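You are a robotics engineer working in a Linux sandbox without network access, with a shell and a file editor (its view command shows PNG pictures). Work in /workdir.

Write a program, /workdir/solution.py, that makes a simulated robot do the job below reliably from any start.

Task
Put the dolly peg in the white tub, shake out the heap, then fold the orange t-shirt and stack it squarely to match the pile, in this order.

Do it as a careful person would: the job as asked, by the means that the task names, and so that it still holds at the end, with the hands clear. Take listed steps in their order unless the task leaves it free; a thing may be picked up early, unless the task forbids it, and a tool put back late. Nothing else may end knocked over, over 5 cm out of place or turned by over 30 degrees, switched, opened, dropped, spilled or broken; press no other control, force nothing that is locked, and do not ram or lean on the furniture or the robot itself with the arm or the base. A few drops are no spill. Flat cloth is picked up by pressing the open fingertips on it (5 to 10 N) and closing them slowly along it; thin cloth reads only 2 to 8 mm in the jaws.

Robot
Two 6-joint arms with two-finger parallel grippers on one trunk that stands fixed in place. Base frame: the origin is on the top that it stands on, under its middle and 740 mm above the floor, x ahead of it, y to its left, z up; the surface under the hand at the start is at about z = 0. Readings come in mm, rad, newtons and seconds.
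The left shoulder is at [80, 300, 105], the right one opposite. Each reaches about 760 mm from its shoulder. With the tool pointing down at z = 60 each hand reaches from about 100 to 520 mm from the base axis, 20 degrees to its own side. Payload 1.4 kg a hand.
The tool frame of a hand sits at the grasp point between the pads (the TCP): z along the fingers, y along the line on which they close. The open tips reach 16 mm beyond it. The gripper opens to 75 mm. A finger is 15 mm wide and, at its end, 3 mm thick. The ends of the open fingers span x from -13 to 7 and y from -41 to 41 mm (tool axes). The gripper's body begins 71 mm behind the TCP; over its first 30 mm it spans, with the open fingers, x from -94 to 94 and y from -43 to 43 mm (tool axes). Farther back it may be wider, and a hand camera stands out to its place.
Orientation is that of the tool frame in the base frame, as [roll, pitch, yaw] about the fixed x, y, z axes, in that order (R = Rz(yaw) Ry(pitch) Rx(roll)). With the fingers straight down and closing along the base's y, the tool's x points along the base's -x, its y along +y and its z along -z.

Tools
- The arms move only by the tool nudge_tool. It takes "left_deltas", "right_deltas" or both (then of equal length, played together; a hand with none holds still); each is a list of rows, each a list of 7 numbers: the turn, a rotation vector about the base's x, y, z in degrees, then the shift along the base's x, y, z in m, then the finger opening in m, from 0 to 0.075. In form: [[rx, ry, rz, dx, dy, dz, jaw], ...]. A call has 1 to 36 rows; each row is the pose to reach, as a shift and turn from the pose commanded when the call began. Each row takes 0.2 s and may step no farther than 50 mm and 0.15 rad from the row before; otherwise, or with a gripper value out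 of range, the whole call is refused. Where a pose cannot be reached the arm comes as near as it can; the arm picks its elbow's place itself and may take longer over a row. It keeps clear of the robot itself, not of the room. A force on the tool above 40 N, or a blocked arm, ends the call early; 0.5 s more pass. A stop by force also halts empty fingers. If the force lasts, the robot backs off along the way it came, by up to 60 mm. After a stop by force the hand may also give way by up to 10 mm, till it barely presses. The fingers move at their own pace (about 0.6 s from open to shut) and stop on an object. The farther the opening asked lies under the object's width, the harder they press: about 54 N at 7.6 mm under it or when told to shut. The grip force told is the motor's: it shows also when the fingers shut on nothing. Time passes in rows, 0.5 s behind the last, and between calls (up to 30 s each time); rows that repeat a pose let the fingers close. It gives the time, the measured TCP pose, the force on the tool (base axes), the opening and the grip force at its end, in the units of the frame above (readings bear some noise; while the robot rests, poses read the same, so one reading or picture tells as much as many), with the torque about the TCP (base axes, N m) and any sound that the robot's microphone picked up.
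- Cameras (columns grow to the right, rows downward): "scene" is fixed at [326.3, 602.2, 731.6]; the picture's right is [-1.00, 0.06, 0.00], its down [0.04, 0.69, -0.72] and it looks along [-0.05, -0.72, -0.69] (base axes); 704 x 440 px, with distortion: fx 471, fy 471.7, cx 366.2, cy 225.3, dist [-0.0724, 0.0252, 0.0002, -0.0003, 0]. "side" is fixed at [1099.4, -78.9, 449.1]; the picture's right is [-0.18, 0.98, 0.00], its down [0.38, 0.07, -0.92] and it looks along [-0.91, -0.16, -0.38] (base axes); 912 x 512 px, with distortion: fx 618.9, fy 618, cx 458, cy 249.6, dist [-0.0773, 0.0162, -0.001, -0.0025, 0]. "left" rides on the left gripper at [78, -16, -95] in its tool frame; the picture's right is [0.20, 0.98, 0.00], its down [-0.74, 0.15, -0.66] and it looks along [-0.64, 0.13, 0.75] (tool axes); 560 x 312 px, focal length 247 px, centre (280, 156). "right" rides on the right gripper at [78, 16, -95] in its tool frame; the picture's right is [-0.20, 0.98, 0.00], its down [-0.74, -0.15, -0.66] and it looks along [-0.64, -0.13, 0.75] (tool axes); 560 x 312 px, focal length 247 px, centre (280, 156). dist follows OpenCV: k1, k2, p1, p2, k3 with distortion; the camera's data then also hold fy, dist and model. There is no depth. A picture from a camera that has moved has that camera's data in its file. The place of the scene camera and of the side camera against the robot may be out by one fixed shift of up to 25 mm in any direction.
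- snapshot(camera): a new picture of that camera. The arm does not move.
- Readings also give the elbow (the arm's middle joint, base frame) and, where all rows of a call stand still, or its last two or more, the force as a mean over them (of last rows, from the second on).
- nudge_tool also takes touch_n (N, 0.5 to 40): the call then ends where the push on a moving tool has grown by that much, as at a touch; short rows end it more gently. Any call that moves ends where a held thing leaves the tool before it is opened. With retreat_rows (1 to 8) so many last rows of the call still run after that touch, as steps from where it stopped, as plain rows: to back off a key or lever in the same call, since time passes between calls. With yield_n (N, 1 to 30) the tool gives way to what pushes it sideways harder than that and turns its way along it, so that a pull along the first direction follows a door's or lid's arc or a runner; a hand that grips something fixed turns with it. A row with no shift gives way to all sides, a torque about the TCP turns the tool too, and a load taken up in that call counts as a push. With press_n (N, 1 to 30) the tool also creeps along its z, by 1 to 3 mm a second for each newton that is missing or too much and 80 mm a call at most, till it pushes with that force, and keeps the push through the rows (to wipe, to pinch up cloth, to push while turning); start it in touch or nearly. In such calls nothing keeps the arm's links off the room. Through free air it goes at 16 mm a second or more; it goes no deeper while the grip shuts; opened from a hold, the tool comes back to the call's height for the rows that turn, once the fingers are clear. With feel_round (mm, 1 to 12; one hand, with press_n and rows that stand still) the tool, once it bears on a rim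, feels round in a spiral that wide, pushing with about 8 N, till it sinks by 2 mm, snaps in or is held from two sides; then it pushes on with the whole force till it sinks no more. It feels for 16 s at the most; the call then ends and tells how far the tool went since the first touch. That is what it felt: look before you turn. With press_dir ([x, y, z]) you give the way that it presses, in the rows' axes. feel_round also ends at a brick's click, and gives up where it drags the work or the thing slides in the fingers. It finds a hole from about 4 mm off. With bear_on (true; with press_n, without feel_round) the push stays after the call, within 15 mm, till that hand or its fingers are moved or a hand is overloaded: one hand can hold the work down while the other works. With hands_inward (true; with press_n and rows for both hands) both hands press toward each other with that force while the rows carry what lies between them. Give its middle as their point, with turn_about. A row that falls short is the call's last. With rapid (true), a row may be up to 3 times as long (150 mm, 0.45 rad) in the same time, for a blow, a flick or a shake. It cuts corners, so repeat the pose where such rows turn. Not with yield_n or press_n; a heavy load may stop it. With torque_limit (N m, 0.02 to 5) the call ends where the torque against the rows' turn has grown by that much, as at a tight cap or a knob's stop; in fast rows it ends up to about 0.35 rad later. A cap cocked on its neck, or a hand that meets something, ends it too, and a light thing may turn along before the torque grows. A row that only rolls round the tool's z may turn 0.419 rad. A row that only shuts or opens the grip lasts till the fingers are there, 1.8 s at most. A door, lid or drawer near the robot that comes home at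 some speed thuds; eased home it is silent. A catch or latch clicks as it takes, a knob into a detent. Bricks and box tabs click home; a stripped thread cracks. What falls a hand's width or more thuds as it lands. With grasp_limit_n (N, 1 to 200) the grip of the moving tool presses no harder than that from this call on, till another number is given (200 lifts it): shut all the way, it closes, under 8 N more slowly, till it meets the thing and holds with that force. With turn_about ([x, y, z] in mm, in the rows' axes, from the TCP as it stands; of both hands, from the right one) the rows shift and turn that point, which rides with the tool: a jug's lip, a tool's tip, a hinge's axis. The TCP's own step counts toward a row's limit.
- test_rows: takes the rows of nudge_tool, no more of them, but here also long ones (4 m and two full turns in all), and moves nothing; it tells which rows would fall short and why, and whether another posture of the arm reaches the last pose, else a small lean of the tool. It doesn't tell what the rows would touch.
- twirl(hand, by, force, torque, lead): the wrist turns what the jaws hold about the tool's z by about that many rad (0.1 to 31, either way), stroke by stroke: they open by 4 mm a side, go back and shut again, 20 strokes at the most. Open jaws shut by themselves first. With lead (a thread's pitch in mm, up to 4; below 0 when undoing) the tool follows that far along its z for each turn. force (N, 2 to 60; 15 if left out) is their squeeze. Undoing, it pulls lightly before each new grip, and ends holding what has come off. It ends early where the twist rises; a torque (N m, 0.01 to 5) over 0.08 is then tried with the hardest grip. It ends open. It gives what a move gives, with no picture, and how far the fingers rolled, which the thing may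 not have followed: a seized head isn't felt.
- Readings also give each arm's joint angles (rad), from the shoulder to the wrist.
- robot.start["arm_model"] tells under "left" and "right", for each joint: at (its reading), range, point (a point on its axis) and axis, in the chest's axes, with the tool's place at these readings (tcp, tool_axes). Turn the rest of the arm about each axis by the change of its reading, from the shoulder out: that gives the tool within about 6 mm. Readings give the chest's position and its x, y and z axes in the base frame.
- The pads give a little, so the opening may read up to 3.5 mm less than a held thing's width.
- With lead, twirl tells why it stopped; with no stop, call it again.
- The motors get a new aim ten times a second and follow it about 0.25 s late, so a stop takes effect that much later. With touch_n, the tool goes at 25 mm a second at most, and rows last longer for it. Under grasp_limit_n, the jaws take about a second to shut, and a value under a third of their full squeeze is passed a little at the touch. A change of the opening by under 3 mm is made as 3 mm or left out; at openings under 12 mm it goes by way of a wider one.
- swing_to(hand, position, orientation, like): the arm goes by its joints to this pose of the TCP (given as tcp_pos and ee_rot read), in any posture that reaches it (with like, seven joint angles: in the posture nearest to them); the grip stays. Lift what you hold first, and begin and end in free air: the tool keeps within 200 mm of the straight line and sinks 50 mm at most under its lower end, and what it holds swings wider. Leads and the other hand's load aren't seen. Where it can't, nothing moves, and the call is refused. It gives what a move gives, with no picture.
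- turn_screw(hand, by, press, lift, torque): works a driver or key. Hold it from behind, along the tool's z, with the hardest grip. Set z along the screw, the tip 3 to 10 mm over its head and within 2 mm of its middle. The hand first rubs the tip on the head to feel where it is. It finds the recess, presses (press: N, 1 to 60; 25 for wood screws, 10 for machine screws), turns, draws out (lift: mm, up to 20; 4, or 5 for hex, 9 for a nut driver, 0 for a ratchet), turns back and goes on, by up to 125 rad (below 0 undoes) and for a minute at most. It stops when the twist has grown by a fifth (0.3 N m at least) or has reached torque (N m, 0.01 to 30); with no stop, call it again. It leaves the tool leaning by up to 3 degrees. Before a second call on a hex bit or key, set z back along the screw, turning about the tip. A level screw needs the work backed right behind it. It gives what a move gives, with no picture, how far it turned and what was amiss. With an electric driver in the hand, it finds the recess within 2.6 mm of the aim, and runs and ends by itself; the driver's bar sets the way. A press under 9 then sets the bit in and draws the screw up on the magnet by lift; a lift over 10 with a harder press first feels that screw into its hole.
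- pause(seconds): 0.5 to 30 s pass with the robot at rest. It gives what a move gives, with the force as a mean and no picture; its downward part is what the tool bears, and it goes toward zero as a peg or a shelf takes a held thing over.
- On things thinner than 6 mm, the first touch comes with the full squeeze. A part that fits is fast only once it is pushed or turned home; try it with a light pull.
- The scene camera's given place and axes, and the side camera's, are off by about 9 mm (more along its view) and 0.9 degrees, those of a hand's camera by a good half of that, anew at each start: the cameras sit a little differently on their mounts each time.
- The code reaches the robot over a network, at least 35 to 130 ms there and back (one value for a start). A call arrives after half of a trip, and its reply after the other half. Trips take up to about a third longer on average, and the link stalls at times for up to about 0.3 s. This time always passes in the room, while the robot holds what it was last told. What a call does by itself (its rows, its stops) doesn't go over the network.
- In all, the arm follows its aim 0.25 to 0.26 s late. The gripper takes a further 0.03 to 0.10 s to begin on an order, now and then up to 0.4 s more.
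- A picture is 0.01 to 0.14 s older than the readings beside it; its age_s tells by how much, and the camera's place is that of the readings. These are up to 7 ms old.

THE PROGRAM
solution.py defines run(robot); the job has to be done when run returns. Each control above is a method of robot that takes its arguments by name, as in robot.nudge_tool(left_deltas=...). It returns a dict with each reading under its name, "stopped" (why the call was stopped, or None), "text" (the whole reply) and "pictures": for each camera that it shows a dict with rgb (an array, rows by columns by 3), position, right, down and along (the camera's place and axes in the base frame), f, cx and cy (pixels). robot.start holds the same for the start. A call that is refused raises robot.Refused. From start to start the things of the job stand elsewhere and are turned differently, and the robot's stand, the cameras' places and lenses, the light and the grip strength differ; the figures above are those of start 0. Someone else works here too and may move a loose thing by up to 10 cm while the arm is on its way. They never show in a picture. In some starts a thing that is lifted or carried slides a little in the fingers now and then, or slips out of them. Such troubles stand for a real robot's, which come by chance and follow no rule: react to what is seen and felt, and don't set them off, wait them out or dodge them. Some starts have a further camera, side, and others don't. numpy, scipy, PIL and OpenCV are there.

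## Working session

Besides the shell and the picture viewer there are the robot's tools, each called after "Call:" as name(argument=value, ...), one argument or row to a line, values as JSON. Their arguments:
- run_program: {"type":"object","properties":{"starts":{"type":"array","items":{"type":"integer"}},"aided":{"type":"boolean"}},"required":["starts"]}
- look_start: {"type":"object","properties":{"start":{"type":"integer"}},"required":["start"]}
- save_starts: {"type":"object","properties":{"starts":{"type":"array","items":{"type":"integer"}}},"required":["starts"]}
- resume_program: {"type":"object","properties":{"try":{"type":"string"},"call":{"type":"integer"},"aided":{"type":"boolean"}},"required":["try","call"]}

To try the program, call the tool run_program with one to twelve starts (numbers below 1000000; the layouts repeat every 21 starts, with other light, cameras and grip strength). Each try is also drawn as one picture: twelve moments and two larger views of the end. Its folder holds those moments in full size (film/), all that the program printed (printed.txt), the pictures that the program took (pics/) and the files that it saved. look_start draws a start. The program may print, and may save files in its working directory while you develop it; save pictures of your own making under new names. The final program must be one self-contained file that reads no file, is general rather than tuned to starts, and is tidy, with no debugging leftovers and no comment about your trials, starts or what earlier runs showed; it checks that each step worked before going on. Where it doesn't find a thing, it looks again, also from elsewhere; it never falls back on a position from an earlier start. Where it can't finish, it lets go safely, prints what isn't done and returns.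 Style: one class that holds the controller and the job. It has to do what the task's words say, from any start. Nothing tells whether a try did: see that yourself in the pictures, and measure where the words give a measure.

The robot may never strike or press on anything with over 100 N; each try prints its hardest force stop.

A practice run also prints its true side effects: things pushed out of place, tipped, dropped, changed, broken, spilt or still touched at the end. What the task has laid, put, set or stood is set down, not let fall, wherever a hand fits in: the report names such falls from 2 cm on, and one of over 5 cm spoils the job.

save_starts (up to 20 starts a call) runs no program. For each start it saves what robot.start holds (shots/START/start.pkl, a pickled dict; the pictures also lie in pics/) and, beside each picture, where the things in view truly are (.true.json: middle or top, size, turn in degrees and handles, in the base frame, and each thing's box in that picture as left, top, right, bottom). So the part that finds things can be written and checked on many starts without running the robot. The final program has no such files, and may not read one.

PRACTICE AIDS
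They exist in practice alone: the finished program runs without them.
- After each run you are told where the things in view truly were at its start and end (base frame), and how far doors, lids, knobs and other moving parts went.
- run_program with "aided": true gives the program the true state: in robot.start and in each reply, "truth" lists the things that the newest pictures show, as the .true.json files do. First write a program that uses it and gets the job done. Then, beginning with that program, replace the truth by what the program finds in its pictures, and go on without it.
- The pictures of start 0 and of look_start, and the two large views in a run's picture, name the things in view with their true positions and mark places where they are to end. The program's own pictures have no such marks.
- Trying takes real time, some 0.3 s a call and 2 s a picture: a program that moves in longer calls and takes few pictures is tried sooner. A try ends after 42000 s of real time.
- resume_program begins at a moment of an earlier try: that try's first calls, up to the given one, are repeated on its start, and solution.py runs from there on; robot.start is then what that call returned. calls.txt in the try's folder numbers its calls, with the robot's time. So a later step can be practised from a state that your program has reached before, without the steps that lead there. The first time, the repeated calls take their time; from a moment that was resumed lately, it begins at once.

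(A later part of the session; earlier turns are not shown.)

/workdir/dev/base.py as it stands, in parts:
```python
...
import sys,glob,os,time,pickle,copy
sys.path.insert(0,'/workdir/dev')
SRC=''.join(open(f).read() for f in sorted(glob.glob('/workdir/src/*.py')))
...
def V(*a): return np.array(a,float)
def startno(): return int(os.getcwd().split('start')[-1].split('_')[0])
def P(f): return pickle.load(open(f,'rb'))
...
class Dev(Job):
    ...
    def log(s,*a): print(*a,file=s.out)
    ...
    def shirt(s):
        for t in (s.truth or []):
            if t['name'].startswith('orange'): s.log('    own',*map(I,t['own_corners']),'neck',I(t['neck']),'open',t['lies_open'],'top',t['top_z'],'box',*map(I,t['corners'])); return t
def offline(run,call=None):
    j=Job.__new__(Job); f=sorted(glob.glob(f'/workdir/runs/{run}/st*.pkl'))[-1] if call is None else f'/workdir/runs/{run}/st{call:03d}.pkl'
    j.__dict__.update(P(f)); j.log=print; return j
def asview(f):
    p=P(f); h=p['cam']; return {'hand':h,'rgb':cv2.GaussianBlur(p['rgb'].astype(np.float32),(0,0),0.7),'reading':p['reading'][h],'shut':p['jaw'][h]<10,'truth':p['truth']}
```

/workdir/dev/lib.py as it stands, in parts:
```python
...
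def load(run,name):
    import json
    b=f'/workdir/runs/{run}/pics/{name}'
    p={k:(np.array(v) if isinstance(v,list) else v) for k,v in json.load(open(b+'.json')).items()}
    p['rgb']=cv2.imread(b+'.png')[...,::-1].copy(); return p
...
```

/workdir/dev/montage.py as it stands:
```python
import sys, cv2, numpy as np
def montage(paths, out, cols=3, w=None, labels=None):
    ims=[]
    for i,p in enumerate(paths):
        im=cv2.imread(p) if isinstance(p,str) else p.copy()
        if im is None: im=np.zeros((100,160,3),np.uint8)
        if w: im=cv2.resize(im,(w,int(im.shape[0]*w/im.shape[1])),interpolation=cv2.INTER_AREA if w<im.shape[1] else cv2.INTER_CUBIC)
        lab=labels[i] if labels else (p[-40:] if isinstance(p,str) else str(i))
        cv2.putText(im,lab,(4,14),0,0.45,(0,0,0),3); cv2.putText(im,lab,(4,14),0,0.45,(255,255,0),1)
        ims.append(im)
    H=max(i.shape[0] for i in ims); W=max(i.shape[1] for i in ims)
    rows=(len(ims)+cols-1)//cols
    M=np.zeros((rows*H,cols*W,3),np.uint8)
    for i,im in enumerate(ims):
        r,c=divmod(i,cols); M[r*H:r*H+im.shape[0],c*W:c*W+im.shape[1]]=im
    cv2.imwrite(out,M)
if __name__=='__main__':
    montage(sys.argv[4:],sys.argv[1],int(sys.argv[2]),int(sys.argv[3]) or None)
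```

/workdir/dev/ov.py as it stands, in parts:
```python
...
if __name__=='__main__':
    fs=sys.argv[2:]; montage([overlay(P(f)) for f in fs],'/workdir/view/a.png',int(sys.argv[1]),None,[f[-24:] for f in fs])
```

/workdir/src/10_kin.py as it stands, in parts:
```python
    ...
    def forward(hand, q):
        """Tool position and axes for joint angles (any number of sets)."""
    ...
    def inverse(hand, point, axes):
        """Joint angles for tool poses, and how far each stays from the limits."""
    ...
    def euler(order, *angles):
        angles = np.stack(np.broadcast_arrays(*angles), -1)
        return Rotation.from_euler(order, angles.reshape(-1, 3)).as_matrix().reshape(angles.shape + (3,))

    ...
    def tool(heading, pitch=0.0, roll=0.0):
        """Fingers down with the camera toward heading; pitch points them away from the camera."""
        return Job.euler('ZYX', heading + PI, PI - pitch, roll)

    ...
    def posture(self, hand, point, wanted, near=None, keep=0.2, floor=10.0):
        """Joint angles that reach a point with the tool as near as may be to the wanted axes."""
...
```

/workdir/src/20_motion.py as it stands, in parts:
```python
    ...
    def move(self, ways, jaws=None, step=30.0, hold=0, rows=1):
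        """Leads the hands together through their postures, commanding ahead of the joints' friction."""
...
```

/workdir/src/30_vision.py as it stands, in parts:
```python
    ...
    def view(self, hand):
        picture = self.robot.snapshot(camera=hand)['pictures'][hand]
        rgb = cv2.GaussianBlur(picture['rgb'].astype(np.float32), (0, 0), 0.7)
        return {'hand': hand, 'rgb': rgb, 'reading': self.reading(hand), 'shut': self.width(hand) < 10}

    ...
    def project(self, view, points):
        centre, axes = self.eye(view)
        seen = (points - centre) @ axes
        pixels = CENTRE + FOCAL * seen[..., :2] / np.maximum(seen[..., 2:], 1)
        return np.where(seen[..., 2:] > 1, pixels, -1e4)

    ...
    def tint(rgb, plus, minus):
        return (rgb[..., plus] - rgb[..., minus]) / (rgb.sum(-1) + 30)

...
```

```bash
cd /workdir; cat >> src/30_vision.py <<'EOF'

    def from_above(self, view, layer, height=3.0):
        """A layer of a view, drawn on the map's grid as if all lay at one height; NaN where it is unseen."""
        rows, columns = np.indices(GRID)
        points = np.dstack([ORIGIN[0] + CELL * columns, ORIGIN[1] + CELL * rows, np.full(GRID, height)])
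        pixels = np.float32(self.project(view, points) - 0.5)
        return cv2.remap(np.float32(layer), pixels[..., 0], pixels[..., 1], cv2.INTER_LINEAR, borderValue=(np.nan,) * 3)
EOF
cat > dev/show.py <<'EOF'
"""show.py z x0,x1 y0,y1 scale files... : rectified views (x up, y left) with truth"""
import sys; sys.path.insert(0,'/workdir/dev')
from base import *
from montage import montage
def disp(im,x=(0,998),y=(-420,418),k=1,truth=None,marks=(),lines=()):
    im=np.nan_to_num(im); im=np.uint8(np.clip(im if im.ndim==3 else np.dstack([im*255]*3),0,255))
    im=im[int((y[0]+420)/2):int((y[1]+420)/2)+1,int(x[0]/2):int(x[1]/2)+1].transpose(1,0,2)[::-1,::-1,::-1]
    im=cv2.resize(im,None,fx=k,fy=k,interpolation=cv2.INTER_CUBIC).copy()
    px=lambda p:(int(((y[1]-p[1])/2+.5)*k),int(((x[1]-p[0])/2+.5)*k))
    for X in range(0,1000,100):
        cv2.putText(im,str(X),(1,px((X,0))[1]+4),0,0.33,(255,255,0),1)
        for Y in range(-400,401,100): cv2.drawMarker(im,px((X,Y)),(255,255,255),0,4,1)
    for Y in range(-400,401,100): cv2.putText(im,str(Y),(px((0,Y))[0]-10,im.shape[0]-3),0,0.33,(255,255,0),1)
    for t in truth or []:
        if 'own_corners' in t:
            for c in t['own_corners']+[t['neck']]: cv2.circle(im,px(c),3,(255,0,255),1)
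        elif 'centre' in t and t['centre'][2]>-10:
            R=Job.euler('ZYX',np.radians(t['yaw']),0,0)[:2,:2]; c=np.array([[1,1],[1,-1],[-1,-1],[-1,1]])*np.array(t['size'][:2])/2@R.T+t['centre'][:2]
            cv2.polylines(im,[np.array([px(p) for p in c])],True,(0,0,255),1)
    for m in marks: cv2.drawMarker(im,px(m),(255,0,0),1,9,2)
    for l in lines: cv2.polylines(im,[np.array([px(p) for p in l])],True,(255,0,0),1)
    return im
def draw(f,z,x,y,k):
    j=offline(f.split('/')[-2]); v=asview(f)
    return disp(j.from_above(v,v['rgb'],z),x,y,k,v['truth'])
if __name__=='__main__':
    a=sys.argv; ims=[draw(f,float(a[1]),eval(a[2]),eval(a[3]),float(a[4])) for f in a[5:]]
    montage(ims,'/workdir/view/a.png',min(len(ims),max(1,1650//ims[0].shape[1])),None,[f[-24:-4] for f in a[5:]])
EOF
for k in 1 2 7 19; do grep -A0 '^\[-' runs/011_start$k/log.txt; done; sed -n 8,60p runs/011_start2/log.txt | cut -c1-150; python3 dev/show.py 33 380,920 -420,-20 1.5 runs/011_start*/p021_left.pkl runs/011_start*/p022_right.pkl runs/011_start*/p026_right.pkl
```

```text
[-418.21  400.94  -67.03   -0.  ] (array([ 0.76,  0.71,  0.06,  0.52,  1.7 ,  3.97,  0.21, -0.21, -0.09]), array([-4.67, -0.02,  1.53])) (array([-0.19, -0.26,  0.26,  2.81, -0.49, -2.5 , -0.15,  0.5 , -0.08]), array([-4.45, -5.24,  1.29]))
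[-417.07  393.76  -53.49   -0.  ] (array([-0.9 , -0.17,  0.58,  3.7 , -1.08, -2.4 , -0.44, -0.24,  0.07]), array([-0.21,  0.47, -1.12])) (array([ 0.67, -0.15, -0.93,  0.12,  2.07, -1.26, -0.29, -0.23, -0.15]), array([-1.85, -2.07, -5.31]))
[-410.51  399.84  -63.5    -0.01] (array([ 0.31,  0.06, -0.39,  1.46,  0.98, -1.11,  0.05, -0.34,  0.03]), array([ 3.21, -1.96, -2.9 ])) (array([-0.33,  0.44,  0.6 ,  0.81, -1.56,  2.69, -0.05, -0.07,  0.09]), array([-4.05, -0.77,  1.25]))
[-414.26  391.    -51.61   -0.  ] (array([-0.01,  0.13,  0.14, -0.27, -1.13,  1.34,  0.41, -0.02,  0.06]), array([-0.8 ,  1.81,  1.44])) (array([-0.07,  0.24,  0.4 , -0.73,  0.03,  1.72, -0.18, -0.06,  0.09]), array([-6.39, -5.76,  0.17]))
[20] calibrate t=17/17  |l (334,245,366) e(-1,-1,5) F(-2,-1,-2) w=0.0 |r (336,-116,336) e(1,-1,-2) F(-4,1,-4) w=0.0
[-417.07  393.76  -53.49   -0.  ] (array([-0.9 , -0.17,  0.58,  3.7 , -1.08, -2.4 , -0.44, -0.24,  0.07]), array([-0.21,  0.47, -1.12])) (array([ 0.67
[23]  t=19/21  |r (480,-274,197) e(0,-4,-3) F(-4,1,-2) w=0.0
[25]  t=23/24  |r (599,-240,265) e(-1,0,5) F(0,0,1) w=0.0
[27]  t=26/27  |l (397,247,144) e(-3,-3,-2) F(-5,1,-3) w=0.0 |r (420,-16,148) e(0,4,2) F(0,0,0) w=0.0
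[28]  t=27/28  |l (393,253,68) e(-7,3,2) F(1,0,1) w=0.0 |r (420,-20,67) e(0,0,1) F(-3,-2,0) w=0.0
[29] settle t=28/28  |l (399,249,65) e(-1,-1,-1) F(1,0,2) w=0.0
[30]  t=29/30  |l (394,249,16) e(-6,-1,0) F(-1,-1,4) w=0.0 |r (415,-22,22) e(-5,-2,6) F(-2,0,7) w=0.0
[31]  t=30/30  |l (394,250,16) e(-6,0,6) F(1,-1,8) w=0.0 |r (415,-22,22) e(-5,-2,12) F(4,5,10) w=0.0
[32]  t=31/31  |l (394,250,16) e(-6,0,12) F(2,-2,12) w=0.0 |r (415,-22,21) e(-5,-2,17) F(2,4,12) w=0.0
[33]  t=31/32  |l (394,250,15) e(-6,0,17) F(1,-2,15) w=0.0 |r (415,-22,22) e(-5,-2,24) F(2,4,13) w=0.0
[34]  t=33/33  |l (403,247,144) e(3,-3,-2) F(-1,1,-2) w=0.0 |r (422,-20,144) e(2,0,-2) F(-1,-3,-3) w=0.0
[35]  t=34/34  |l (229,232,149) e(-1,2,3) F(1,0,1) w=0.0 |r (229,-7,142) e(-1,3,-4) F(1,3,1) w=0.0
[36]  t=35/35  |l (227,232,122) e(0,0,0) F(0,1,2) w=0.0 |r (224,-11,129) e(0,0,0) F(2,3,2) w=0.0
     > right hand out of reach, approached as far as the arm can: row 1 (row 1: the arm would meet the other arm; short by 18.0 mm and 0.017 rad)
[37]  t=36/35  |l (231,229,111) e(0,0,0) F(-1,0,2) w=0.0 |r (225,-9,124) e(0,0,0) F(2,2,2) w=0.0
     > left hand out of reach, approached as far as the arm can: row 1 (row 1: the arm would meet the other arm; short by 14.0 mm and 0.017 rad)
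     > right hand out of reach, approached as far as the arm can: row 1 (row 1: the arm would meet the other arm; short by 19.0 mm and 0.017 rad)
[38]  t=36/36 stopped in row 1 (left hand): the arm was blocked (arm near the other arm); the commanded pose is now the measured one |l (232,229,111) 
     > left hand out of reach, approached as far as the arm can: row 1 (row 1: the arm would meet the other arm; short by 14.0 mm and 0.017 rad)
     > right hand out of reach, approached as far as the arm can: row 1 (row 1: the arm would meet the other arm; short by 20.0 mm and 0.017 rad)
     > stops so far: 1
     > stopped in row 1 (left hand): the arm was blocked (arm near the other arm); the commanded pose is now the measured one
[39]  t=37/36  |l (230,230,94) e(0,0,0) F(0,0,2) w=0.0 |r (226,-9,124) e(0,0,0) F(1,1,1) w=0.0
     > right hand out of reach, approached as far as the arm can: row 1 (row 1: the arm would meet the other arm; short by 22.0 mm and 0.017 rad)
     > stops so far: 1
[40]  t=38/37  |l (230,229,73) e(0,0,0) F(1,0,2) w=0.0 |r (226,-9,122) e(0,0,0) F(1,2,1) w=0.0
     > right hand out of reach, approached as far as the arm can: row 1 (row 1: the arm would meet the other arm; short by 21.0 mm and 0.017 rad)
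     > stops so far: 1
[41]  t=39/38  |l (232,228,72) e(0,0,0) F(0,0,2) w=0.0 |r (229,-8,127) e(0,0,0) F(-1,0,-2) w=0.0
     > left hand out of reach, approached as far as the arm can: row 1 (row 1: the arm would meet the other arm; short by 42.0 mm and 0.052 rad)
     > stops so far: 1
[42]  t=39/38  |l (272,219,86) e(0,0,0) F(-2,2,-1) w=0.0 |r (268,-9,144) e(0,0,0) F(-4,-5,-3) w=0.0
     > left hand out of reach, approached as far as the arm can: row 1 (row 1: the arm would meet the other arm; short by 37.0 mm and 0.017 rad)
     > right hand out of reach, approached as far as the arm can: row 1 (row 1: the arm would meet the other arm; short by 35.0 mm and 0.052 rad)
     > the left forearm leant on something, up to 4 N
     > stops so far: 1
[43]  t=40/39 stopped in row 1 (left hand): the arm was blocked (forearm on the other arm); the commanded pose is now the measured one |l (272,220,86)
     > left hand out of reach, approached as far as the arm can: row 1 (row 1: the arm would meet the other arm; short by 20.0 mm and 0.0 rad)
     > right hand out of reach, approached as far as the arm can: row 1 (row 1: the arm would meet the other arm; short by 23.0 mm and 0.017 rad)
     > stops so far: 2
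     > stopped in row 1 (left hand): the arm was blocked (forearm on the other arm); the commanded pose is now the measured one
[44]  t=41/40 stopped in row 3 (left hand): the arm was blocked (forearm on the other arm); the commanded pose is now the measured one |l (279,221,84)
     > stops so far: 3
     > stopped in row 3 (left hand): the arm was blocked (forearm on the other arm); the commanded pose is now the measured one
[45]  t=42/41 stopped in row 3 (left hand): the arm was blocked (forearm on the other arm); the commanded pose is now the measured one |l (290,222,81)
     > stops so far: 4
     > stopped in row 3 (left hand): the arm was blocked (forearm on the other arm); the commanded pose is now the measured one
[46]  t=43/42  |l (329,218,76) e(0,0,0) F(-4,2,-3) w=0.0 |r (323,-8,129) e(0,0,0) F(-5,-6,-2) w=0.0
     > right hand out of reach, approached as far as the arm can: row 3 (row 3: the arm would meet the other arm; short by 3.0 mm and 0.0 rad)
     > stops so far: 4
[47]  t=44/43  |l (347,216,76) e(0,0,0) F(-3,3,-2) w=0.0 |r (332,-5,126) e(0,0,0) F(-4,-4,-2) w=0.0
     > right hand out of reach, approached as far as the arm can: row 1 (row 1: the arm would meet the other arm; short by 17.0 mm and 0.017 rad)
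```

View /workdir/view/a.png

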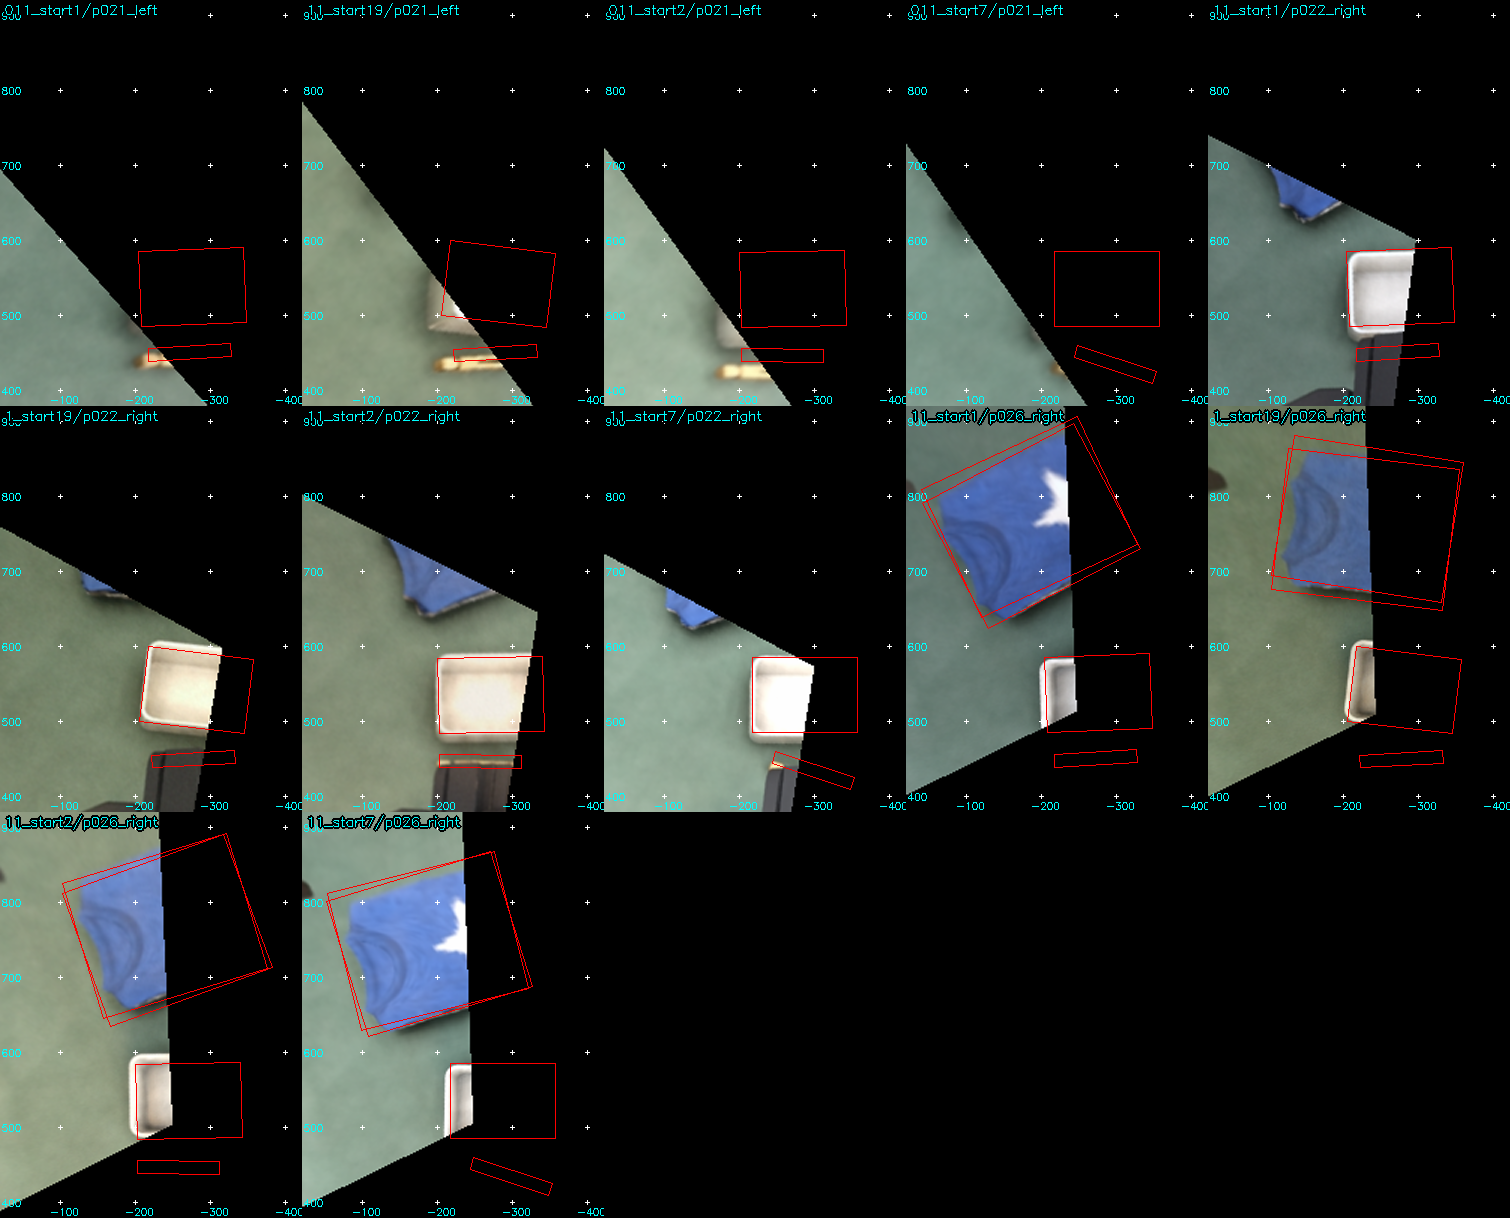

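```bash
cd /workdir; cat > solution.py <<'EOF'
import sys; sys.path.insert(0,'/workdir/dev')
from base import *
def run(robot):
    j=Dev(robot); rng=np.random.default_rng(startno()); D=[]
    j.move({h:j.posture(h,(330,250*SIDE[h],230),j.tool(PI)) for h in HANDS},dict.fromkeys(HANDS,0.),step=60)
    def rows(h,W):
        p0,R0=j.forward(h,j.command[h]); return [[*Rotation.from_matrix(R@R0.T).as_rotvec(degrees=True).tolist(),*((p-p0)/1000).tolist(),0.04] for p,R in W]
    t0=time.time()
    while len(D)<260 and time.time()-t0<200:
        W={}; solo=len(D)%4==3
        c=rng.uniform([230,-150,20],[520,220,120]); a=rng.uniform(-0.1,PI+0.1); d=V(np.cos(a),np.sin(a),0)
        for h in HANDS:
            s=SIDE[h]; R=j.tool(rng.uniform(-PI,PI),rng.normal(0,0.25),rng.normal(0,0.35))
            far,near=c+s*200*d,c+s*20*d
            if solo:
                b=rng.uniform(-1.9,0.6)*s; e=V(np.cos(b),np.sin(b),0); o=V(60,300*s,c[2]); far,near=o+260*e,o+70*e
                if h=='left': far=near=V(330,300,230); R=j.tool(PI)
            for k in range(30):
                q,m=j.inverse(h,np.linspace(far,near,8),R); mid=j.forward(h,(q[0]+j.command[h])/2)
                if m[:5 if solo else 8].min()>0.03: break
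                R=j.tool(rng.uniform(-PI,PI),rng.normal(0,0.3),rng.normal(0,0.45))
            else: break
            W[h]=[j.forward(h,j.command[h]+(q[0]-j.command[h])*u) for u in (0.33,0.66,1)]+[(p,R) for p in np.linspace(far,near,13)[1:]]
        if len(W)<2: continue
        try: r=robot.test_rows(**{h+'_deltas':rows(h,W[h]) for h in HANDS})
        except robot.Refused as e: j.log('refused',e); continue
        D.append((W,solo,r['text']))
    pickle.dump(D,open('coll.pkl','wb'))
EOF
```

```text
(no output)
```

Call:
run_program(
  starts=[2,3],
  aided=true,
)

```text
start 2: the program ran to its end; ended at 13 s after 261 calls; force stops 0; side effects: none; picture: runs/012_start2/film.png
truly, at the start (base frame, mm): dolly peg middle [447.0, -257.0, 9.0], turned -1.0 degrees; dolly tub top [536.0, -271.0, 4.0], turned 1.0 degrees; orange t-shirt middle [254.0, -203.0, 32.0], its own corners (two of the hem, then the upper outer ends) [[250.0, -124.0, 1.0], [259.0, -196.0, 1.0], [156.0, -252.0, 1.0], [331.0, -148.0, 1.0]], the middle of its top edge [232.0, -287.0, 5.0], 21% lying open; white tub middle [536.0, -271.0, 23.0], turned 1.0 degrees; folded blue t-shirt middle [763.0, -242.0, 31.0], turned 20.0 degrees; folded white t-shirt middle [769.0, -239.0, 10.0], turned 17.0 degrees
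truly, at the end (base frame, mm): dolly peg middle [447.0, -257.0, 9.0], turned -1.0 degrees; dolly tub top [536.0, -271.0, 4.0], turned 1.0 degrees; orange t-shirt middle [254.0, -203.0, 32.0], its own corners (two of the hem, then the upper outer ends) [[250.0, -124.0, 1.0], [259.0, -196.0, 1.0], [156.0, -252.0, 1.0], [331.0, -148.0, 1.0]], the middle of its top edge [232.0, -287.0, 5.0], 21% lying open; white tub middle [536.0, -271.0, 23.0], turned 1.0 degrees

start 3: the program ran to its end; ended at 22 s after 261 calls; force stops 0; side effects: none; picture: runs/012_start3/film.png
truly, at the start (base frame, mm): dolly peg middle [444.0, -224.0, 9.0], turned 10.0 degrees; dolly tub top [545.0, -240.0, 4.0], turned -1.0 degrees; orange t-shirt middle [254.0, -203.0, 32.0], its own corners (two of the hem, then the upper outer ends) [[250.0, -124.0, 1.0], [259.0, -196.0, 1.0], [156.0, -252.0, 1.0], [331.0, -148.0, 1.0]], the middle of its top edge [232.0, -287.0, 5.0], 21% lying open; white tub middle [545.0, -240.0, 23.0], turned -1.0 degrees; folded blue t-shirt middle [812.0, -163.0, 31.0], turned 30.0 degrees
truly, at the end (base frame, mm): dolly peg middle [444.0, -224.0, 9.0], turned 10.0 degrees; dolly tub top [545.0, -240.0, 4.0], turned -1.0 degrees; orange t-shirt middle [254.0, -203.0, 32.0], its own corners (two of the hem, then the upper outer ends) [[250.0, -124.0, 1.0], [259.0, -196.0, 1.0], [156.0, -252.0, 1.0], [331.0, -148.0, 1.0]], the middle of its top edge [232.0, -287.0, 5.0], 21% lying open; white tub middle [545.0, -240.0, 23.0], turned -1.0 degrees
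```

```bash
cd /workdir; tail -3 runs/012_start2/log.txt | cut -c1-200; python3 - <<'EOF'
import pickle
D=pickle.load(open('/workdir/runs/012_start2/coll.pkl','rb')); print(len(D))
for d in D[:5]: print(d[1],d[2][:600],'\n')
EOF
python3 dev/montage.py view/a.png 2 800 runs/007_start2/p026_side.png runs/009_start2/p067_side.png
```

```text
[1]  t=1/1  |l (330,248,235) e(0,-2,5) F(1,0,3) w=0.0 |r (329,-250,233) e(-1,0,3) F(1,0,2) w=0.0
260
False every row is in reach 

False left hand would fall short: row 12 (row 12: the arm would meet the other arm; short by 8.0 mm and 0.0 rad; another posture of the arm reaches the last pose)
right hand would fall short: row 12 (row 12: the arm would meet the other arm; short by 8.0 mm and 0.0 rad; another posture of the arm reaches the last pose) 

False left hand would fall short: row 14 (row 14: the arm would meet the other arm; short by 8.0 mm and 0.0 rad; another posture of the arm reaches the last pose)
right hand would fall short: row 14 (row 14: the arm would meet the other arm; short by 9.0 mm and 0.0 rad; another posture of the arm reaches the last pose) 

True right hand would fall short: row 15 (row 15: the arm would meet the robot's body; short by 10.0 mm and 0.0 rad; no clear posture reaches the last pose from here; it does with the tool turned by [-0.175, 0.192, -0.035] rad about the base axes) 

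False every row is in reach 
```

View /workdir/view/a.png

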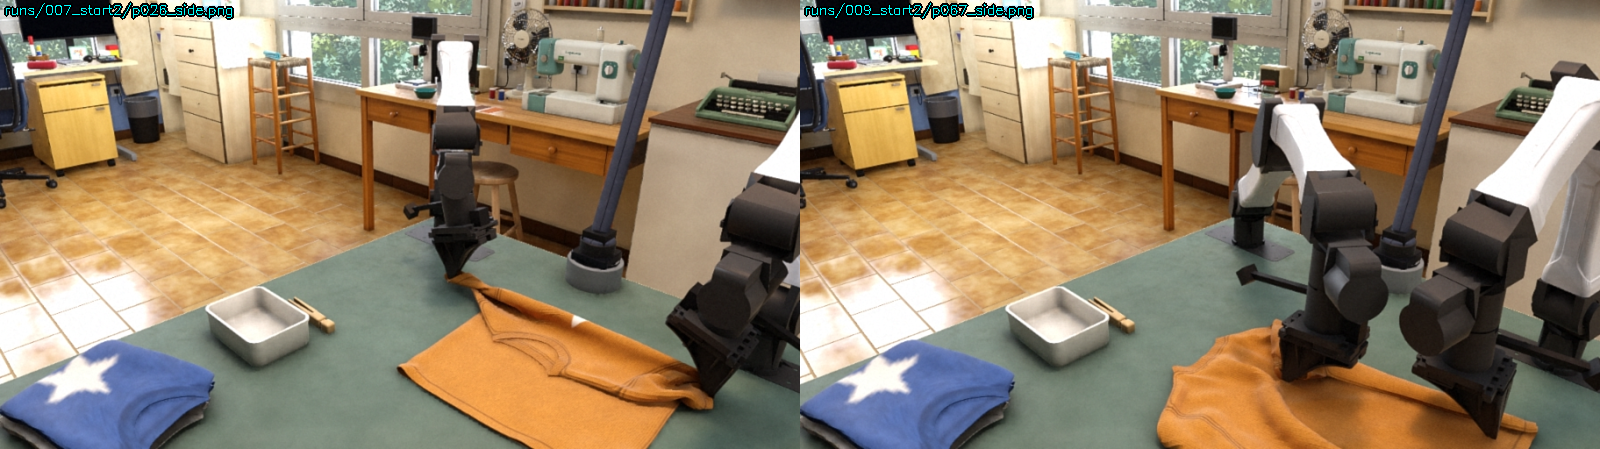

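```bash
cd /workdir; cat > dev/coll.py <<'EOF'
import sys,re; sys.path.insert(0,'/workdir/dev')
from base import *
J=Job
D=P('/workdir/runs/012_start2/coll.pkl')+P('/workdir/runs/012_start3/coll.pkl')
pair=[];solo=[];kinds={}
for W,so,t in D:
    m=re.search(r'row (\d+): ([^;]*); short by ([\d.]+)',t)
    if m:
        rows=[int(x) for x in re.findall(r'\(row (\d+):',t)]; k=min(rows); kinds[m[2]]=kinds.get(m[2],0)+1
        if k<5 or 'meet' not in m[2]: continue
        q={}
        for h in HANDS:
            a,b=W[h][k-2][0],W[h][k-1][0]; L=np.linalg.norm(b-a); p=b+(a-b)*min(1,float(m[3])/max(L,1e-6)); q[h]=J.inverse(h,p,W[h][k-1][1])[0]
        (pair if 'other' in m[2] else solo).append((q['left'],q['right'],1))
    else:
        q=[J.inverse(h,*W[h][-1])[0] for h in HANDS]; (solo if so else pair).append((*q,0))
print(kinds,len(pair),len(solo))
def balls(h,q,S):
    s=SIDE[h]; p,R=J.forward(h,q); w=p-R@V(HAND_OFFSET,0,HAND); yaw=-s*q[:,0]; lean=q[:,1:4].sum(1)
    A=J.euler('ZYX',yaw,lean,0); F=J.euler('ZYX',yaw,q[:,1]+q[:,2]-BEND,0); j4=w-WRIST*A[:,:,2]
    out=[p[:,None]+np.einsum('nij,kj->nki',R,S[:6,:3]*[1,s,1]),w[:,None]+np.einsum('nij,kj->nki',A,S[6:9,:3]*[1,0,1]),j4[:,None]+np.einsum('nij,kj->nki',F,S[9:,:3]*[1,0,1])]
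    return np.concatenate(out,1)
S0=np.array([[-5,0,-10,25],[-30,0,-45,40],[-44,0,-85,55],[-44,0,-125,42],[78,-16,-100,22],[20,-8,-125,20],[0,0,0,42],[-55,0,0,42],[0,0,-74,48],[0,0,-70,45],[0,0,-150,45],[0,0,-240,50]],float)
ql,qr,y=map(np.array,zip(*pair))
def gap(S,ql,qr):
    a,b=balls('left',ql,S),balls('right',qr,S)
    return (np.linalg.norm(a[:,:,None]-b[:,None],axis=3)-S[:,3][:,None]-S[:,3]).min((1,2))
def res(x):
    g=gap(S0+x.reshape(-1,4),ql,qr); return np.r_[np.where(y,g,np.minimum(g,0))/4,x/15]
x=least_squares(res,np.zeros(S0.size),loss='soft_l1').x; S=S0+x.reshape(-1,4); print(S.round()); g=gap(S,ql,qr); print(np.percentile(g[y==1],[0,5,25,50,75,95,100]),np.percentile(g[y==0],[0,5,50]))
_,qs,ys=map(np.array,zip(*solo)); B=balls('right',qs,S)[:,:9]
def own(z):
    d=V(np.cos(qs[:,0]),np.sin(qs[:,0]),0*qs[:,0]).T; sh=V(60,-300,105)+20*d; e=d*np.sin(qs[:,1:2])+UP*np.cos(qs[:,1:2])
    C=[(V(60,-300,30)+0*d,z[0]),(sh,z[1]),(sh+90*e,z[2]),(sh+170*e,z[2])]
    return np.min([(np.linalg.norm(B-c[:,None],axis=2)-S[:9,3]-r).min(1) for c,r in C],0)
z=least_squares(lambda z:np.r_[np.where(ys,own(z),np.minimum(own(z),0))/4,(z-50)/20],[50,50,50.],loss='soft_l1').x; g=own(z); print(z,ys.sum(),np.percentile(g[ys==1],[0,5,25,50,75,95,100]),np.percentile(g[ys==0],[0,5,50]))
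EOF
python3 dev/coll.py
```

```text
{'the arm would meet the other arm': 204, "the arm would meet the robot's body": 130, 'joint 4 at its end (1 is at the shoulder)': 11, 'joint 6 at its end (1 is at the shoulder)': 12} 348 101
[[  -2.   -0.  -11.   19.]
 [ -38.   21.  -65.   13.]
 [ -72.  -17. -103.   22.]
 [ -57.  -31. -201.   17.]
 [ 121.  -24. -116.   15.]
 [  37.   14. -159.   12.]
 [  13.    0.   10.   13.]
 [ -88.    0.    9.   24.]
 [  32.    0.  -81.   28.]
 [   7.   -0.  -49.   25.]
 [  -2.    0. -157.   42.]
 [  28.    0. -216.   88.]]
[-17.95 -11.5   -3.5    1.55   7.28  18.33  30.78] [-37.38 -17.51   3.52]
[50.   55.52 28.93] 92 [-42.64 -24.8   -8.61   1.85  10.    29.4  150.59] [-19.11 -18.28 -13.43]
```

```bash
cd /workdir; python3 - <<'EOF'
s=open('dev/coll.py').read()
s=s.replace("S[:6,:3]","S[:9,:3]").replace("S[6:9,:3]","S[9:13,:3]").replace("S[9:,:3]","S[13:,:3]")
s=s[:s.index("S0=np.array")]+'''S0=np.array([[-3,0,-5,22],[-30,0,-50,32],[-44,28,-85,28],[-44,-28,-85,28],[-72,0,-90,25],[-44,0,-130,32],[115,-24,-116,20],[60,-16,-128,12],[10,-8,-140,12],[0,0,0,35],[-35,0,0,33],[-70,0,0,33],[0,0,-74,42],[0,0,-60,36],[0,0,-120,36],[0,0,-180,36],[0,0,-245,45]],float)
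'''+s[s.index("ql,qr,y="):]
s=s.replace("x/15]","x/6]").replace("[:,:9]","[:,:13]").replace("S[:9,3]","S[:13,3]")
s+='''
i=np.argsort(-abs(own(z))*ys)[:6]; print([(I(J.forward('right',qs[k])[0]),round(own(z)[k])) for k in i])
'''
open('dev/coll.py','w').write(s)
EOF
python3 dev/coll.py
```

```text
{'the arm would meet the other arm': 204, "the arm would meet the robot's body": 130, 'joint 4 at its end (1 is at the shoulder)': 11, 'joint 6 at its end (1 is at the shoulder)': 12} 348 101
[[  -1.    0.   -4.   19.]
 [ -32.   -8.  -49.    7.]
 [ -36.   36.  -83.   14.]
 [ -40.  -35. -103.   13.]
 [ -96.    1. -102.   15.]
 [ -26.    9. -132.   10.]
 [ 121.  -36. -129.   10.]
 [  67.  -32. -134.    8.]
 [  17.   -8. -159.   12.]
 [   3.    0.   -5.   17.]
 [ -56.   -0.    1.    6.]
 [-107.   -0.   -9.   20.]
 [  -6.   -0.  -70.   20.]
 [  -4.   -0.  -48.   23.]
 [   7.    0. -116.   23.]
 [  -0.    0. -180.   36.]
 [  16.    0. -239.   81.]]
[-23.17 -10.83  -2.09   1.24   7.37  20.42  38.08] [-32.4  -12.04   1.89]
[50.   51.1  39.66] 92 [-38.92 -22.95  -6.48   0.91  10.82  25.63 185.53] [-15.58 -15.14  -9.35]
[('(286,31,76)', 186), ('(207,-156,66)', -39), ('(94,-188,56)', 34), ('(86,-187,73)', 32), ('(59,-177,50)', 32), ('(182,-233,30)', 29)]
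```

```bash
cd /workdir; python3 - <<'EOF'
s=open('dev/coll.py').read()
s=s.replace("np.where(y,g,np.minimum(g,0))/4,x/6]","np.where(y,np.where(g>0,g*4,g),np.minimum(g,0))/8,x/4]").replace("x=least_squares(res,np.zeros(S0.size),loss='soft_l1')","x=least_squares(res,np.zeros(S0.size))")
s=s.replace("np.where(ys,own(z),np.minimum(own(z),0))/4","np.where(ys,np.where(own(z)>0,4*own(z),own(z)),np.minimum(own(z),0))/8")
open('dev/coll.py','w').write(s)
EOF
python3 dev/coll.py
```

```text
{'the arm would meet the other arm': 204, "the arm would meet the robot's body": 130, 'joint 4 at its end (1 is at the shoulder)': 11, 'joint 6 at its end (1 is at the shoulder)': 12} 348 101
[[  -6.   -4.   -7.   18.]
 [ -27.    7.  -47.   18.]
 [ -44.   20.  -81.   12.]
 [ -42.  -47.  -86.   12.]
 [ -94.   11.  -77.   25.]
 [ -37.    5. -134.   14.]
 [ 117.  -24. -107.   19.]
 [  58.  -13. -126.    3.]
 [  17.  -11. -146.    8.]
 [  -0.    0.   -2.   27.]
 [ -45.   -0.   10.   15.]
 [ -87.    0.   -8.   32.]
 [  -1.   -0.  -72.   40.]
 [  -0.   -0.  -67.   33.]
 [  -1.   -0. -130.   37.]
 [   0.   -0. -180.   36.]
 [  10.    0. -252.   71.]]
[-32.46 -22.87 -14.69  -6.34  -0.04   6.06  14.11] [-56.28 -41.04  -4.81]
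[50.   62.15 58.55] 92 [-52.42 -44.68 -23.25 -10.96  -0.57  18.65 141.01] [-30.02 -28.77 -18.98]
[('(286,31,76)', 141), ('(133,-232,23)', -52), ('(121,-192,60)', -50), ('(129,-127,34)', -49), ('(236,-216,32)', -48), ('(207,-156,66)', -47)]
```

```bash
cd /workdir; cat >> src/30_vision.py <<'EOF'

    def colours(self, view):
        """Masks of a view for the mat, the orange cloth, pale wood, white and blue."""
        rgb = view['rgb']
        mat = (self.tint(rgb, 1, 0) > 0.025) & (self.tint(rgb, 2, 1) < 0.05)
        even = rgb * ([105, 132, 113] / np.median(rgb[mat], 0)) ** 0.6 if mat.sum() > 3000 else rgb
        light = rgb.sum(2) / (np.median(rgb[mat].sum(1)) if mat.sum() > 3000 else 300)
        warm, green = self.tint(even, 0, 2), self.tint(even, 1, 0)
        masks = {'mat': (green > 0.02) & (warm > -0.1) & (light < 1.5),
                 'orange': (warm > 0.17) & (green < -0.03),
                 'wood': (warm > 0.08) & (light > 1.1),
                 'white': (abs(warm) < 0.08) & (green < 0.025) & (light > 1.15),
                 'blue': (warm < -0.12) & (self.tint(even, 2, 1) > 0.06)}
        return masks
EOF
cat > dev/col.py <<'EOF'
import sys; sys.path.insert(0,'/workdir/dev')
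from base import *
from montage import montage
j=Job.__new__(Job); ims=[]
C={'mat':(0,90,0),'wood':(255,0,255),'orange':(0,128,255),'white':(255,255,255),'blue':(255,0,0)}
def lab(rgb):
    m=j.colours({'rgb':cv2.GaussianBlur(rgb.astype(np.float32),(0,0),0.7)}); o=np.zeros_like(rgb)
    for k,c in C.items(): o[m[k]]=c
    return np.hstack([rgb[...,::-1],o])
if __name__=='__main__':
    R=[P(f'/workdir/shots/{k}/start.pkl')['pictures']['right']['rgb'] for k in range(40)]
    M=[]
    for r in R:
        f=r.astype(np.float32); m=(j.tint(f,1,0)>0.025)&(j.tint(f,2,1)<0.05); M.append(np.median(f[m],0))
    M=np.array(M); t=M/M.sum(1)[:,None]; print(M.mean(0),M.std(0),t.min(0),t.max(0))
    pick=list(dict.fromkeys([*np.argsort(M.sum(1))[[0,1,-1,-2]],*np.argsort(t[:,0]-t[:,2])[[0,1,-1,-2]],*np.argsort(t[:,1])[[0,-1]],3,5,6]))[:10]
    montage([lab(R[k]) for k in pick],'/workdir/view/a.png',2,800,[str(k) for k in pick])
EOF
python3 dev/col.py
```

```text
[114.68 129.88 109.35] [18.96 19.26 19.49] [0.3  0.36 0.21] [0.34 0.46 0.34]
```

View /workdir/view/a.png

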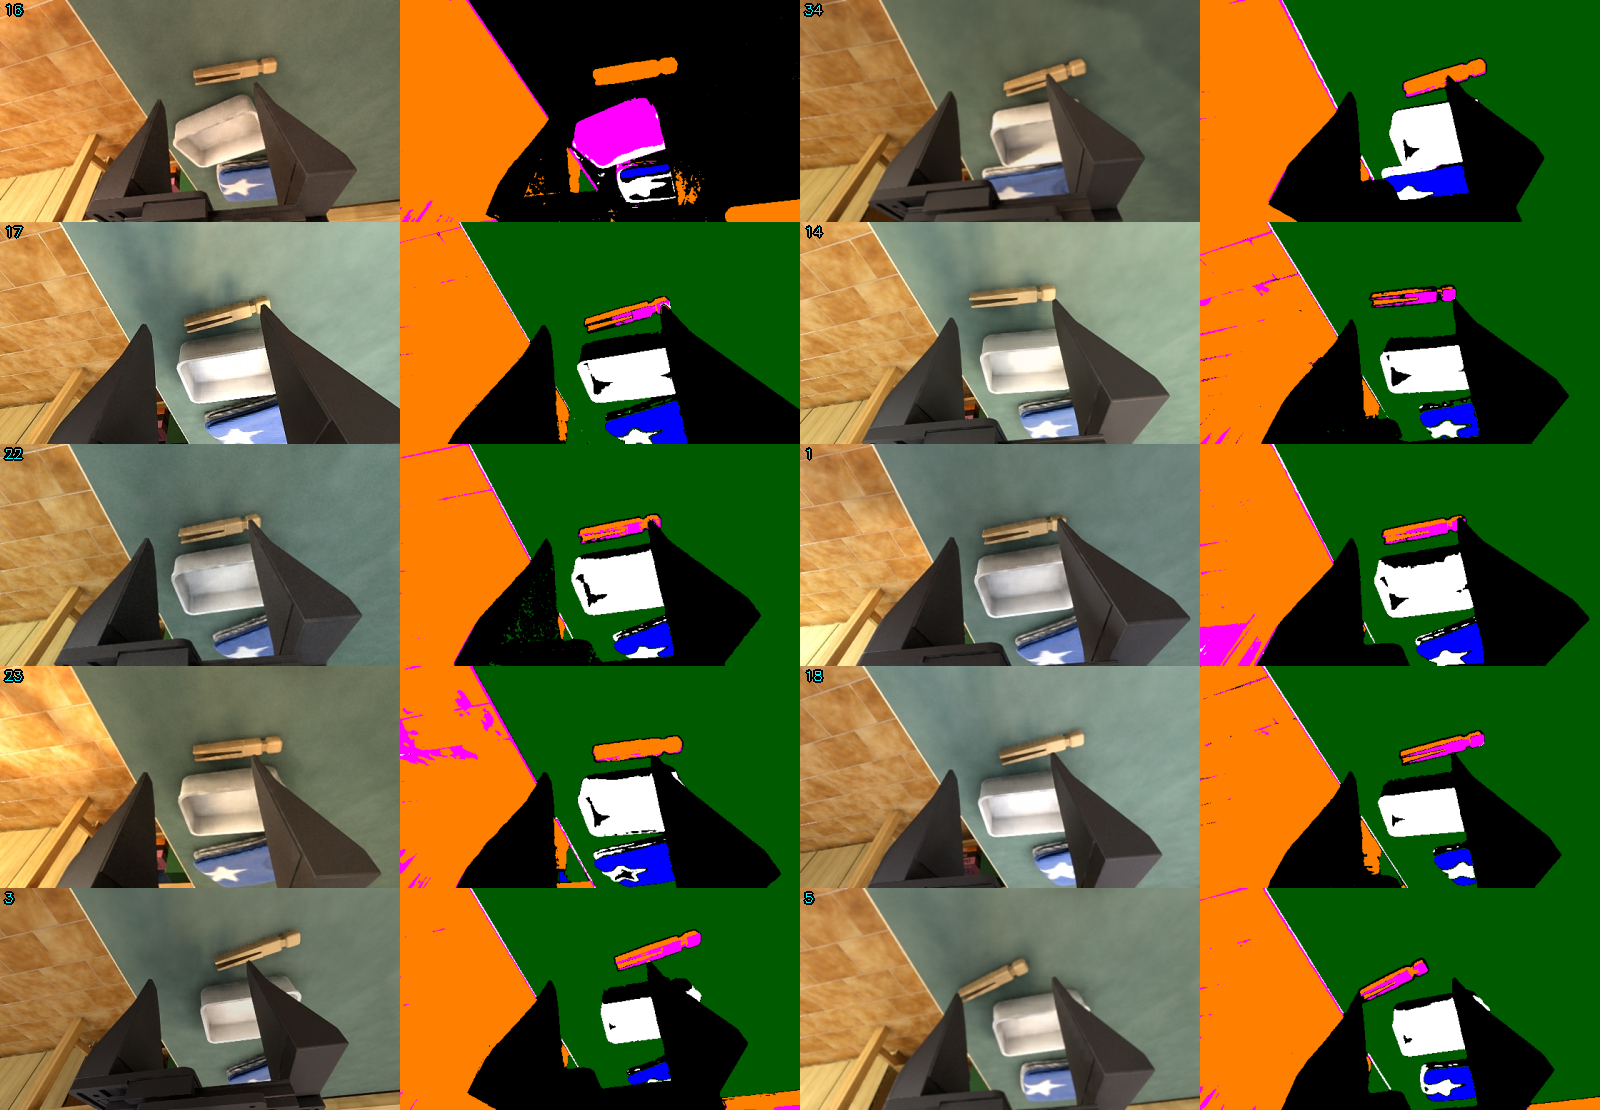

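```bash
cd /workdir; cat > dev/dyn.py <<'EOF'
import sys; sys.path.insert(0,'/workdir/dev')
from base import *
def load(r):
    f=open(f'/workdir/runs/{r}/dyn.pkl','rb'); o=[]
    while True:
        try: o.append(pickle.load(f))
        except EOFError: return o
def jac(h,q):
    p,R=Job.forward(h,q); p1,R1=Job.forward(h,q+1e-5*np.eye(6)); return np.vstack([(p1-p).T/1e-2,Rotation.from_matrix(R1@R.T).as_rotvec().T/1e-5])
if __name__=='__main__':
    E=[];T=[]
    for k in (1,2,7,19):
        for n,d in load(f'011_start{k}'):
            for h,(c,q,F,M,lead) in d.items():
                if n<=35: E.append(q-c); T.append(jac(h,q).T@np.r_[F,M])
                if 27<=n<=31 and h=='left': print(k,n,h[0],np.degrees(c-q).round(1),np.degrees(lead).round(1))
    E,T=np.array(E),np.array(T)
    for i in range(6): c=np.polyfit(E[:,i],T[:,i],1); print(i,c,np.std(T[:,i]-np.polyval(c,E[:,i])),np.std(T[:,i]))
    for k in (1,19):
        for f in sorted(glob.glob(f'/workdir/runs/011_start{k}/p*right.pkl')):
            v=asview(f); j=offline(f'011_start{k}'); im=j.from_above(v,v['rgb']); m=np.nanmedian(im[30:390,60:450].reshape(-1,3),0); print(k,(m/m.sum()).round(3)*100,m.sum().round(),end=' | ')
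        print()
EOF
python3 dev/dyn.py
```

```text
1 27 l [ 0.2  0.9 -1.1  0.6  1.  -1.6] [ 0.4  0.8 -1.   0.4  1.  -0.9]
1 28 l [-0.1  1.   0.6 -2.1 -0.1 -0.6] [-0.   0.8  1.  -0.4  0.1 -0.9]
1 29 l [-0.1  1.  -1.3 -0.7 -0.9  1. ] [-0.   1.  -1.  -0.8 -1.   0.9]
1 30 l [-0.   1.1  0.7 -1.6 -0.6  0.7] [-0.   0.8  1.  -0.4 -1.   0.9]
1 31 l [-0.1  1.1  1.  -1.  -0.6  0.6] [-0.   0.8  1.  -0.4 -1.   0.9]
2 27 l [ 0.3  0.9 -1.4  0.9  1.8 -4. ] [ 0.4  0.8 -1.   0.4  1.  -0.9]
2 28 l [-0.   0.9  1.1 -2.4 -0.2 -0.8] [-0.   0.8  1.  -0.4  0.1 -0.9]
2 29 l [-0.2  0.9  0.9 -0.8 -0.8 -0.7] [-0.   0.8  1.1 -0.8 -1.  -0.9]
2 30 l [-0.3  0.7  1.1 -2.  -0.6 -0.8] [-0.   0.8  1.  -0.4 -1.  -0.9]
2 31 l [-0.2  1.2  1.8 -3.1 -0.6 -0.8] [-0.   0.8  1.  -0.4 -1.  -0.9]
7 27 l [ 0.3  0.7 -1.   0.5  1.1 -1. ] [ 0.4  0.8 -1.   0.4  1.  -0.9]
7 28 l [-0.1  0.9  1.2 -2.3 -0.2 -1. ] [-0.   0.8  1.  -0.4  0.1 -0.9]
7 29 l [-0.2  0.9  0.6 -0.6 -1.  -0.9] [-0.   0.8  1.2 -0.8 -1.  -0.9]
7 30 l [-0.1  0.9  1.2 -1.7 -0.9 -0.8] [-0.   0.8  1.  -0.4 -1.  -0.9]
7 31 l [-0.1  1.2  1.9 -2.9 -0.9 -0.8] [-0.   0.8  1.  -0.4 -1.  -0.9]
19 27 l [ 0.5  0.9 -1.3  0.7  2.  -3.9] [ 0.4  0.8 -1.   0.4  1.  -0.9]
19 28 l [-0.1  1.3 -0.  -0.5 -0.1 -0.7] [-0.   0.8  1.  -0.4  0.1 -0.9]
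19 29 l [-0.1  1.  -1.6 -0.1 -1.  -0.7] [-0.   1.3 -1.  -0.4 -1.  -0.9]
19 30 l [-0.1  1.5 -0.  -1.  -0.7 -0.7] [-0.   0.8  1.  -0.4 -1.  -0.9]
19 31 l [-0.1  2.   0.3 -0.6 -0.7 -0.7] [-0.   0.8  1.  -0.4 -1.  -0.9]
0 [10.74  0.04] 0.49354473669079 0.4990948016622827
1 [48.08 -0.4 ] 1.3405676209578576 1.6636205687096342
2 [56.33 -0.13] 0.8447520807311328 1.4807167699587616
3 [-9.22  0.05] 0.651561197063143 0.6952913600244466
4 [-0.58  0.02] 0.15896404717121534 0.15923101864500053
5 [1.72 0.02] 0.13324543785001053 0.13737347963849772
1 [31.2 35.7 33.1] 331.0 | 1 [29.9 36.  34.1] 317.0 | 1 [29.8 35.8 34.3] 305.0 | 1 [30.2 36.2 33.6] 310.0 | 1 [33.5 36.6 29.9] 335.0 | 1 [30.2 36.  33.8] 315.0 | 1 [30.2 36.1 33.7] 323.0 | 1 [30.5 36.1 33.4] 329.0 | 1 [29.7 35.6 34.7] 336.0 | 
19 [32.7 37.3 30. ] 335.0 | 19 [32.8 37.2 30. ] 359.0 | 19 [32.8 36.4 30.8] 324.0 | 19 [33.2 37.4 29.4] 358.0 | 19 [36.8 37.3 25.9] 364.0 | 19 [33.3 37.2 29.5] 374.0 | 19 [33.2 37.4 29.4] 342.0 | 19 [33.7 37.3 28.9] 327.0 | 19 [33. 37. 30.] 341.0 | 
```

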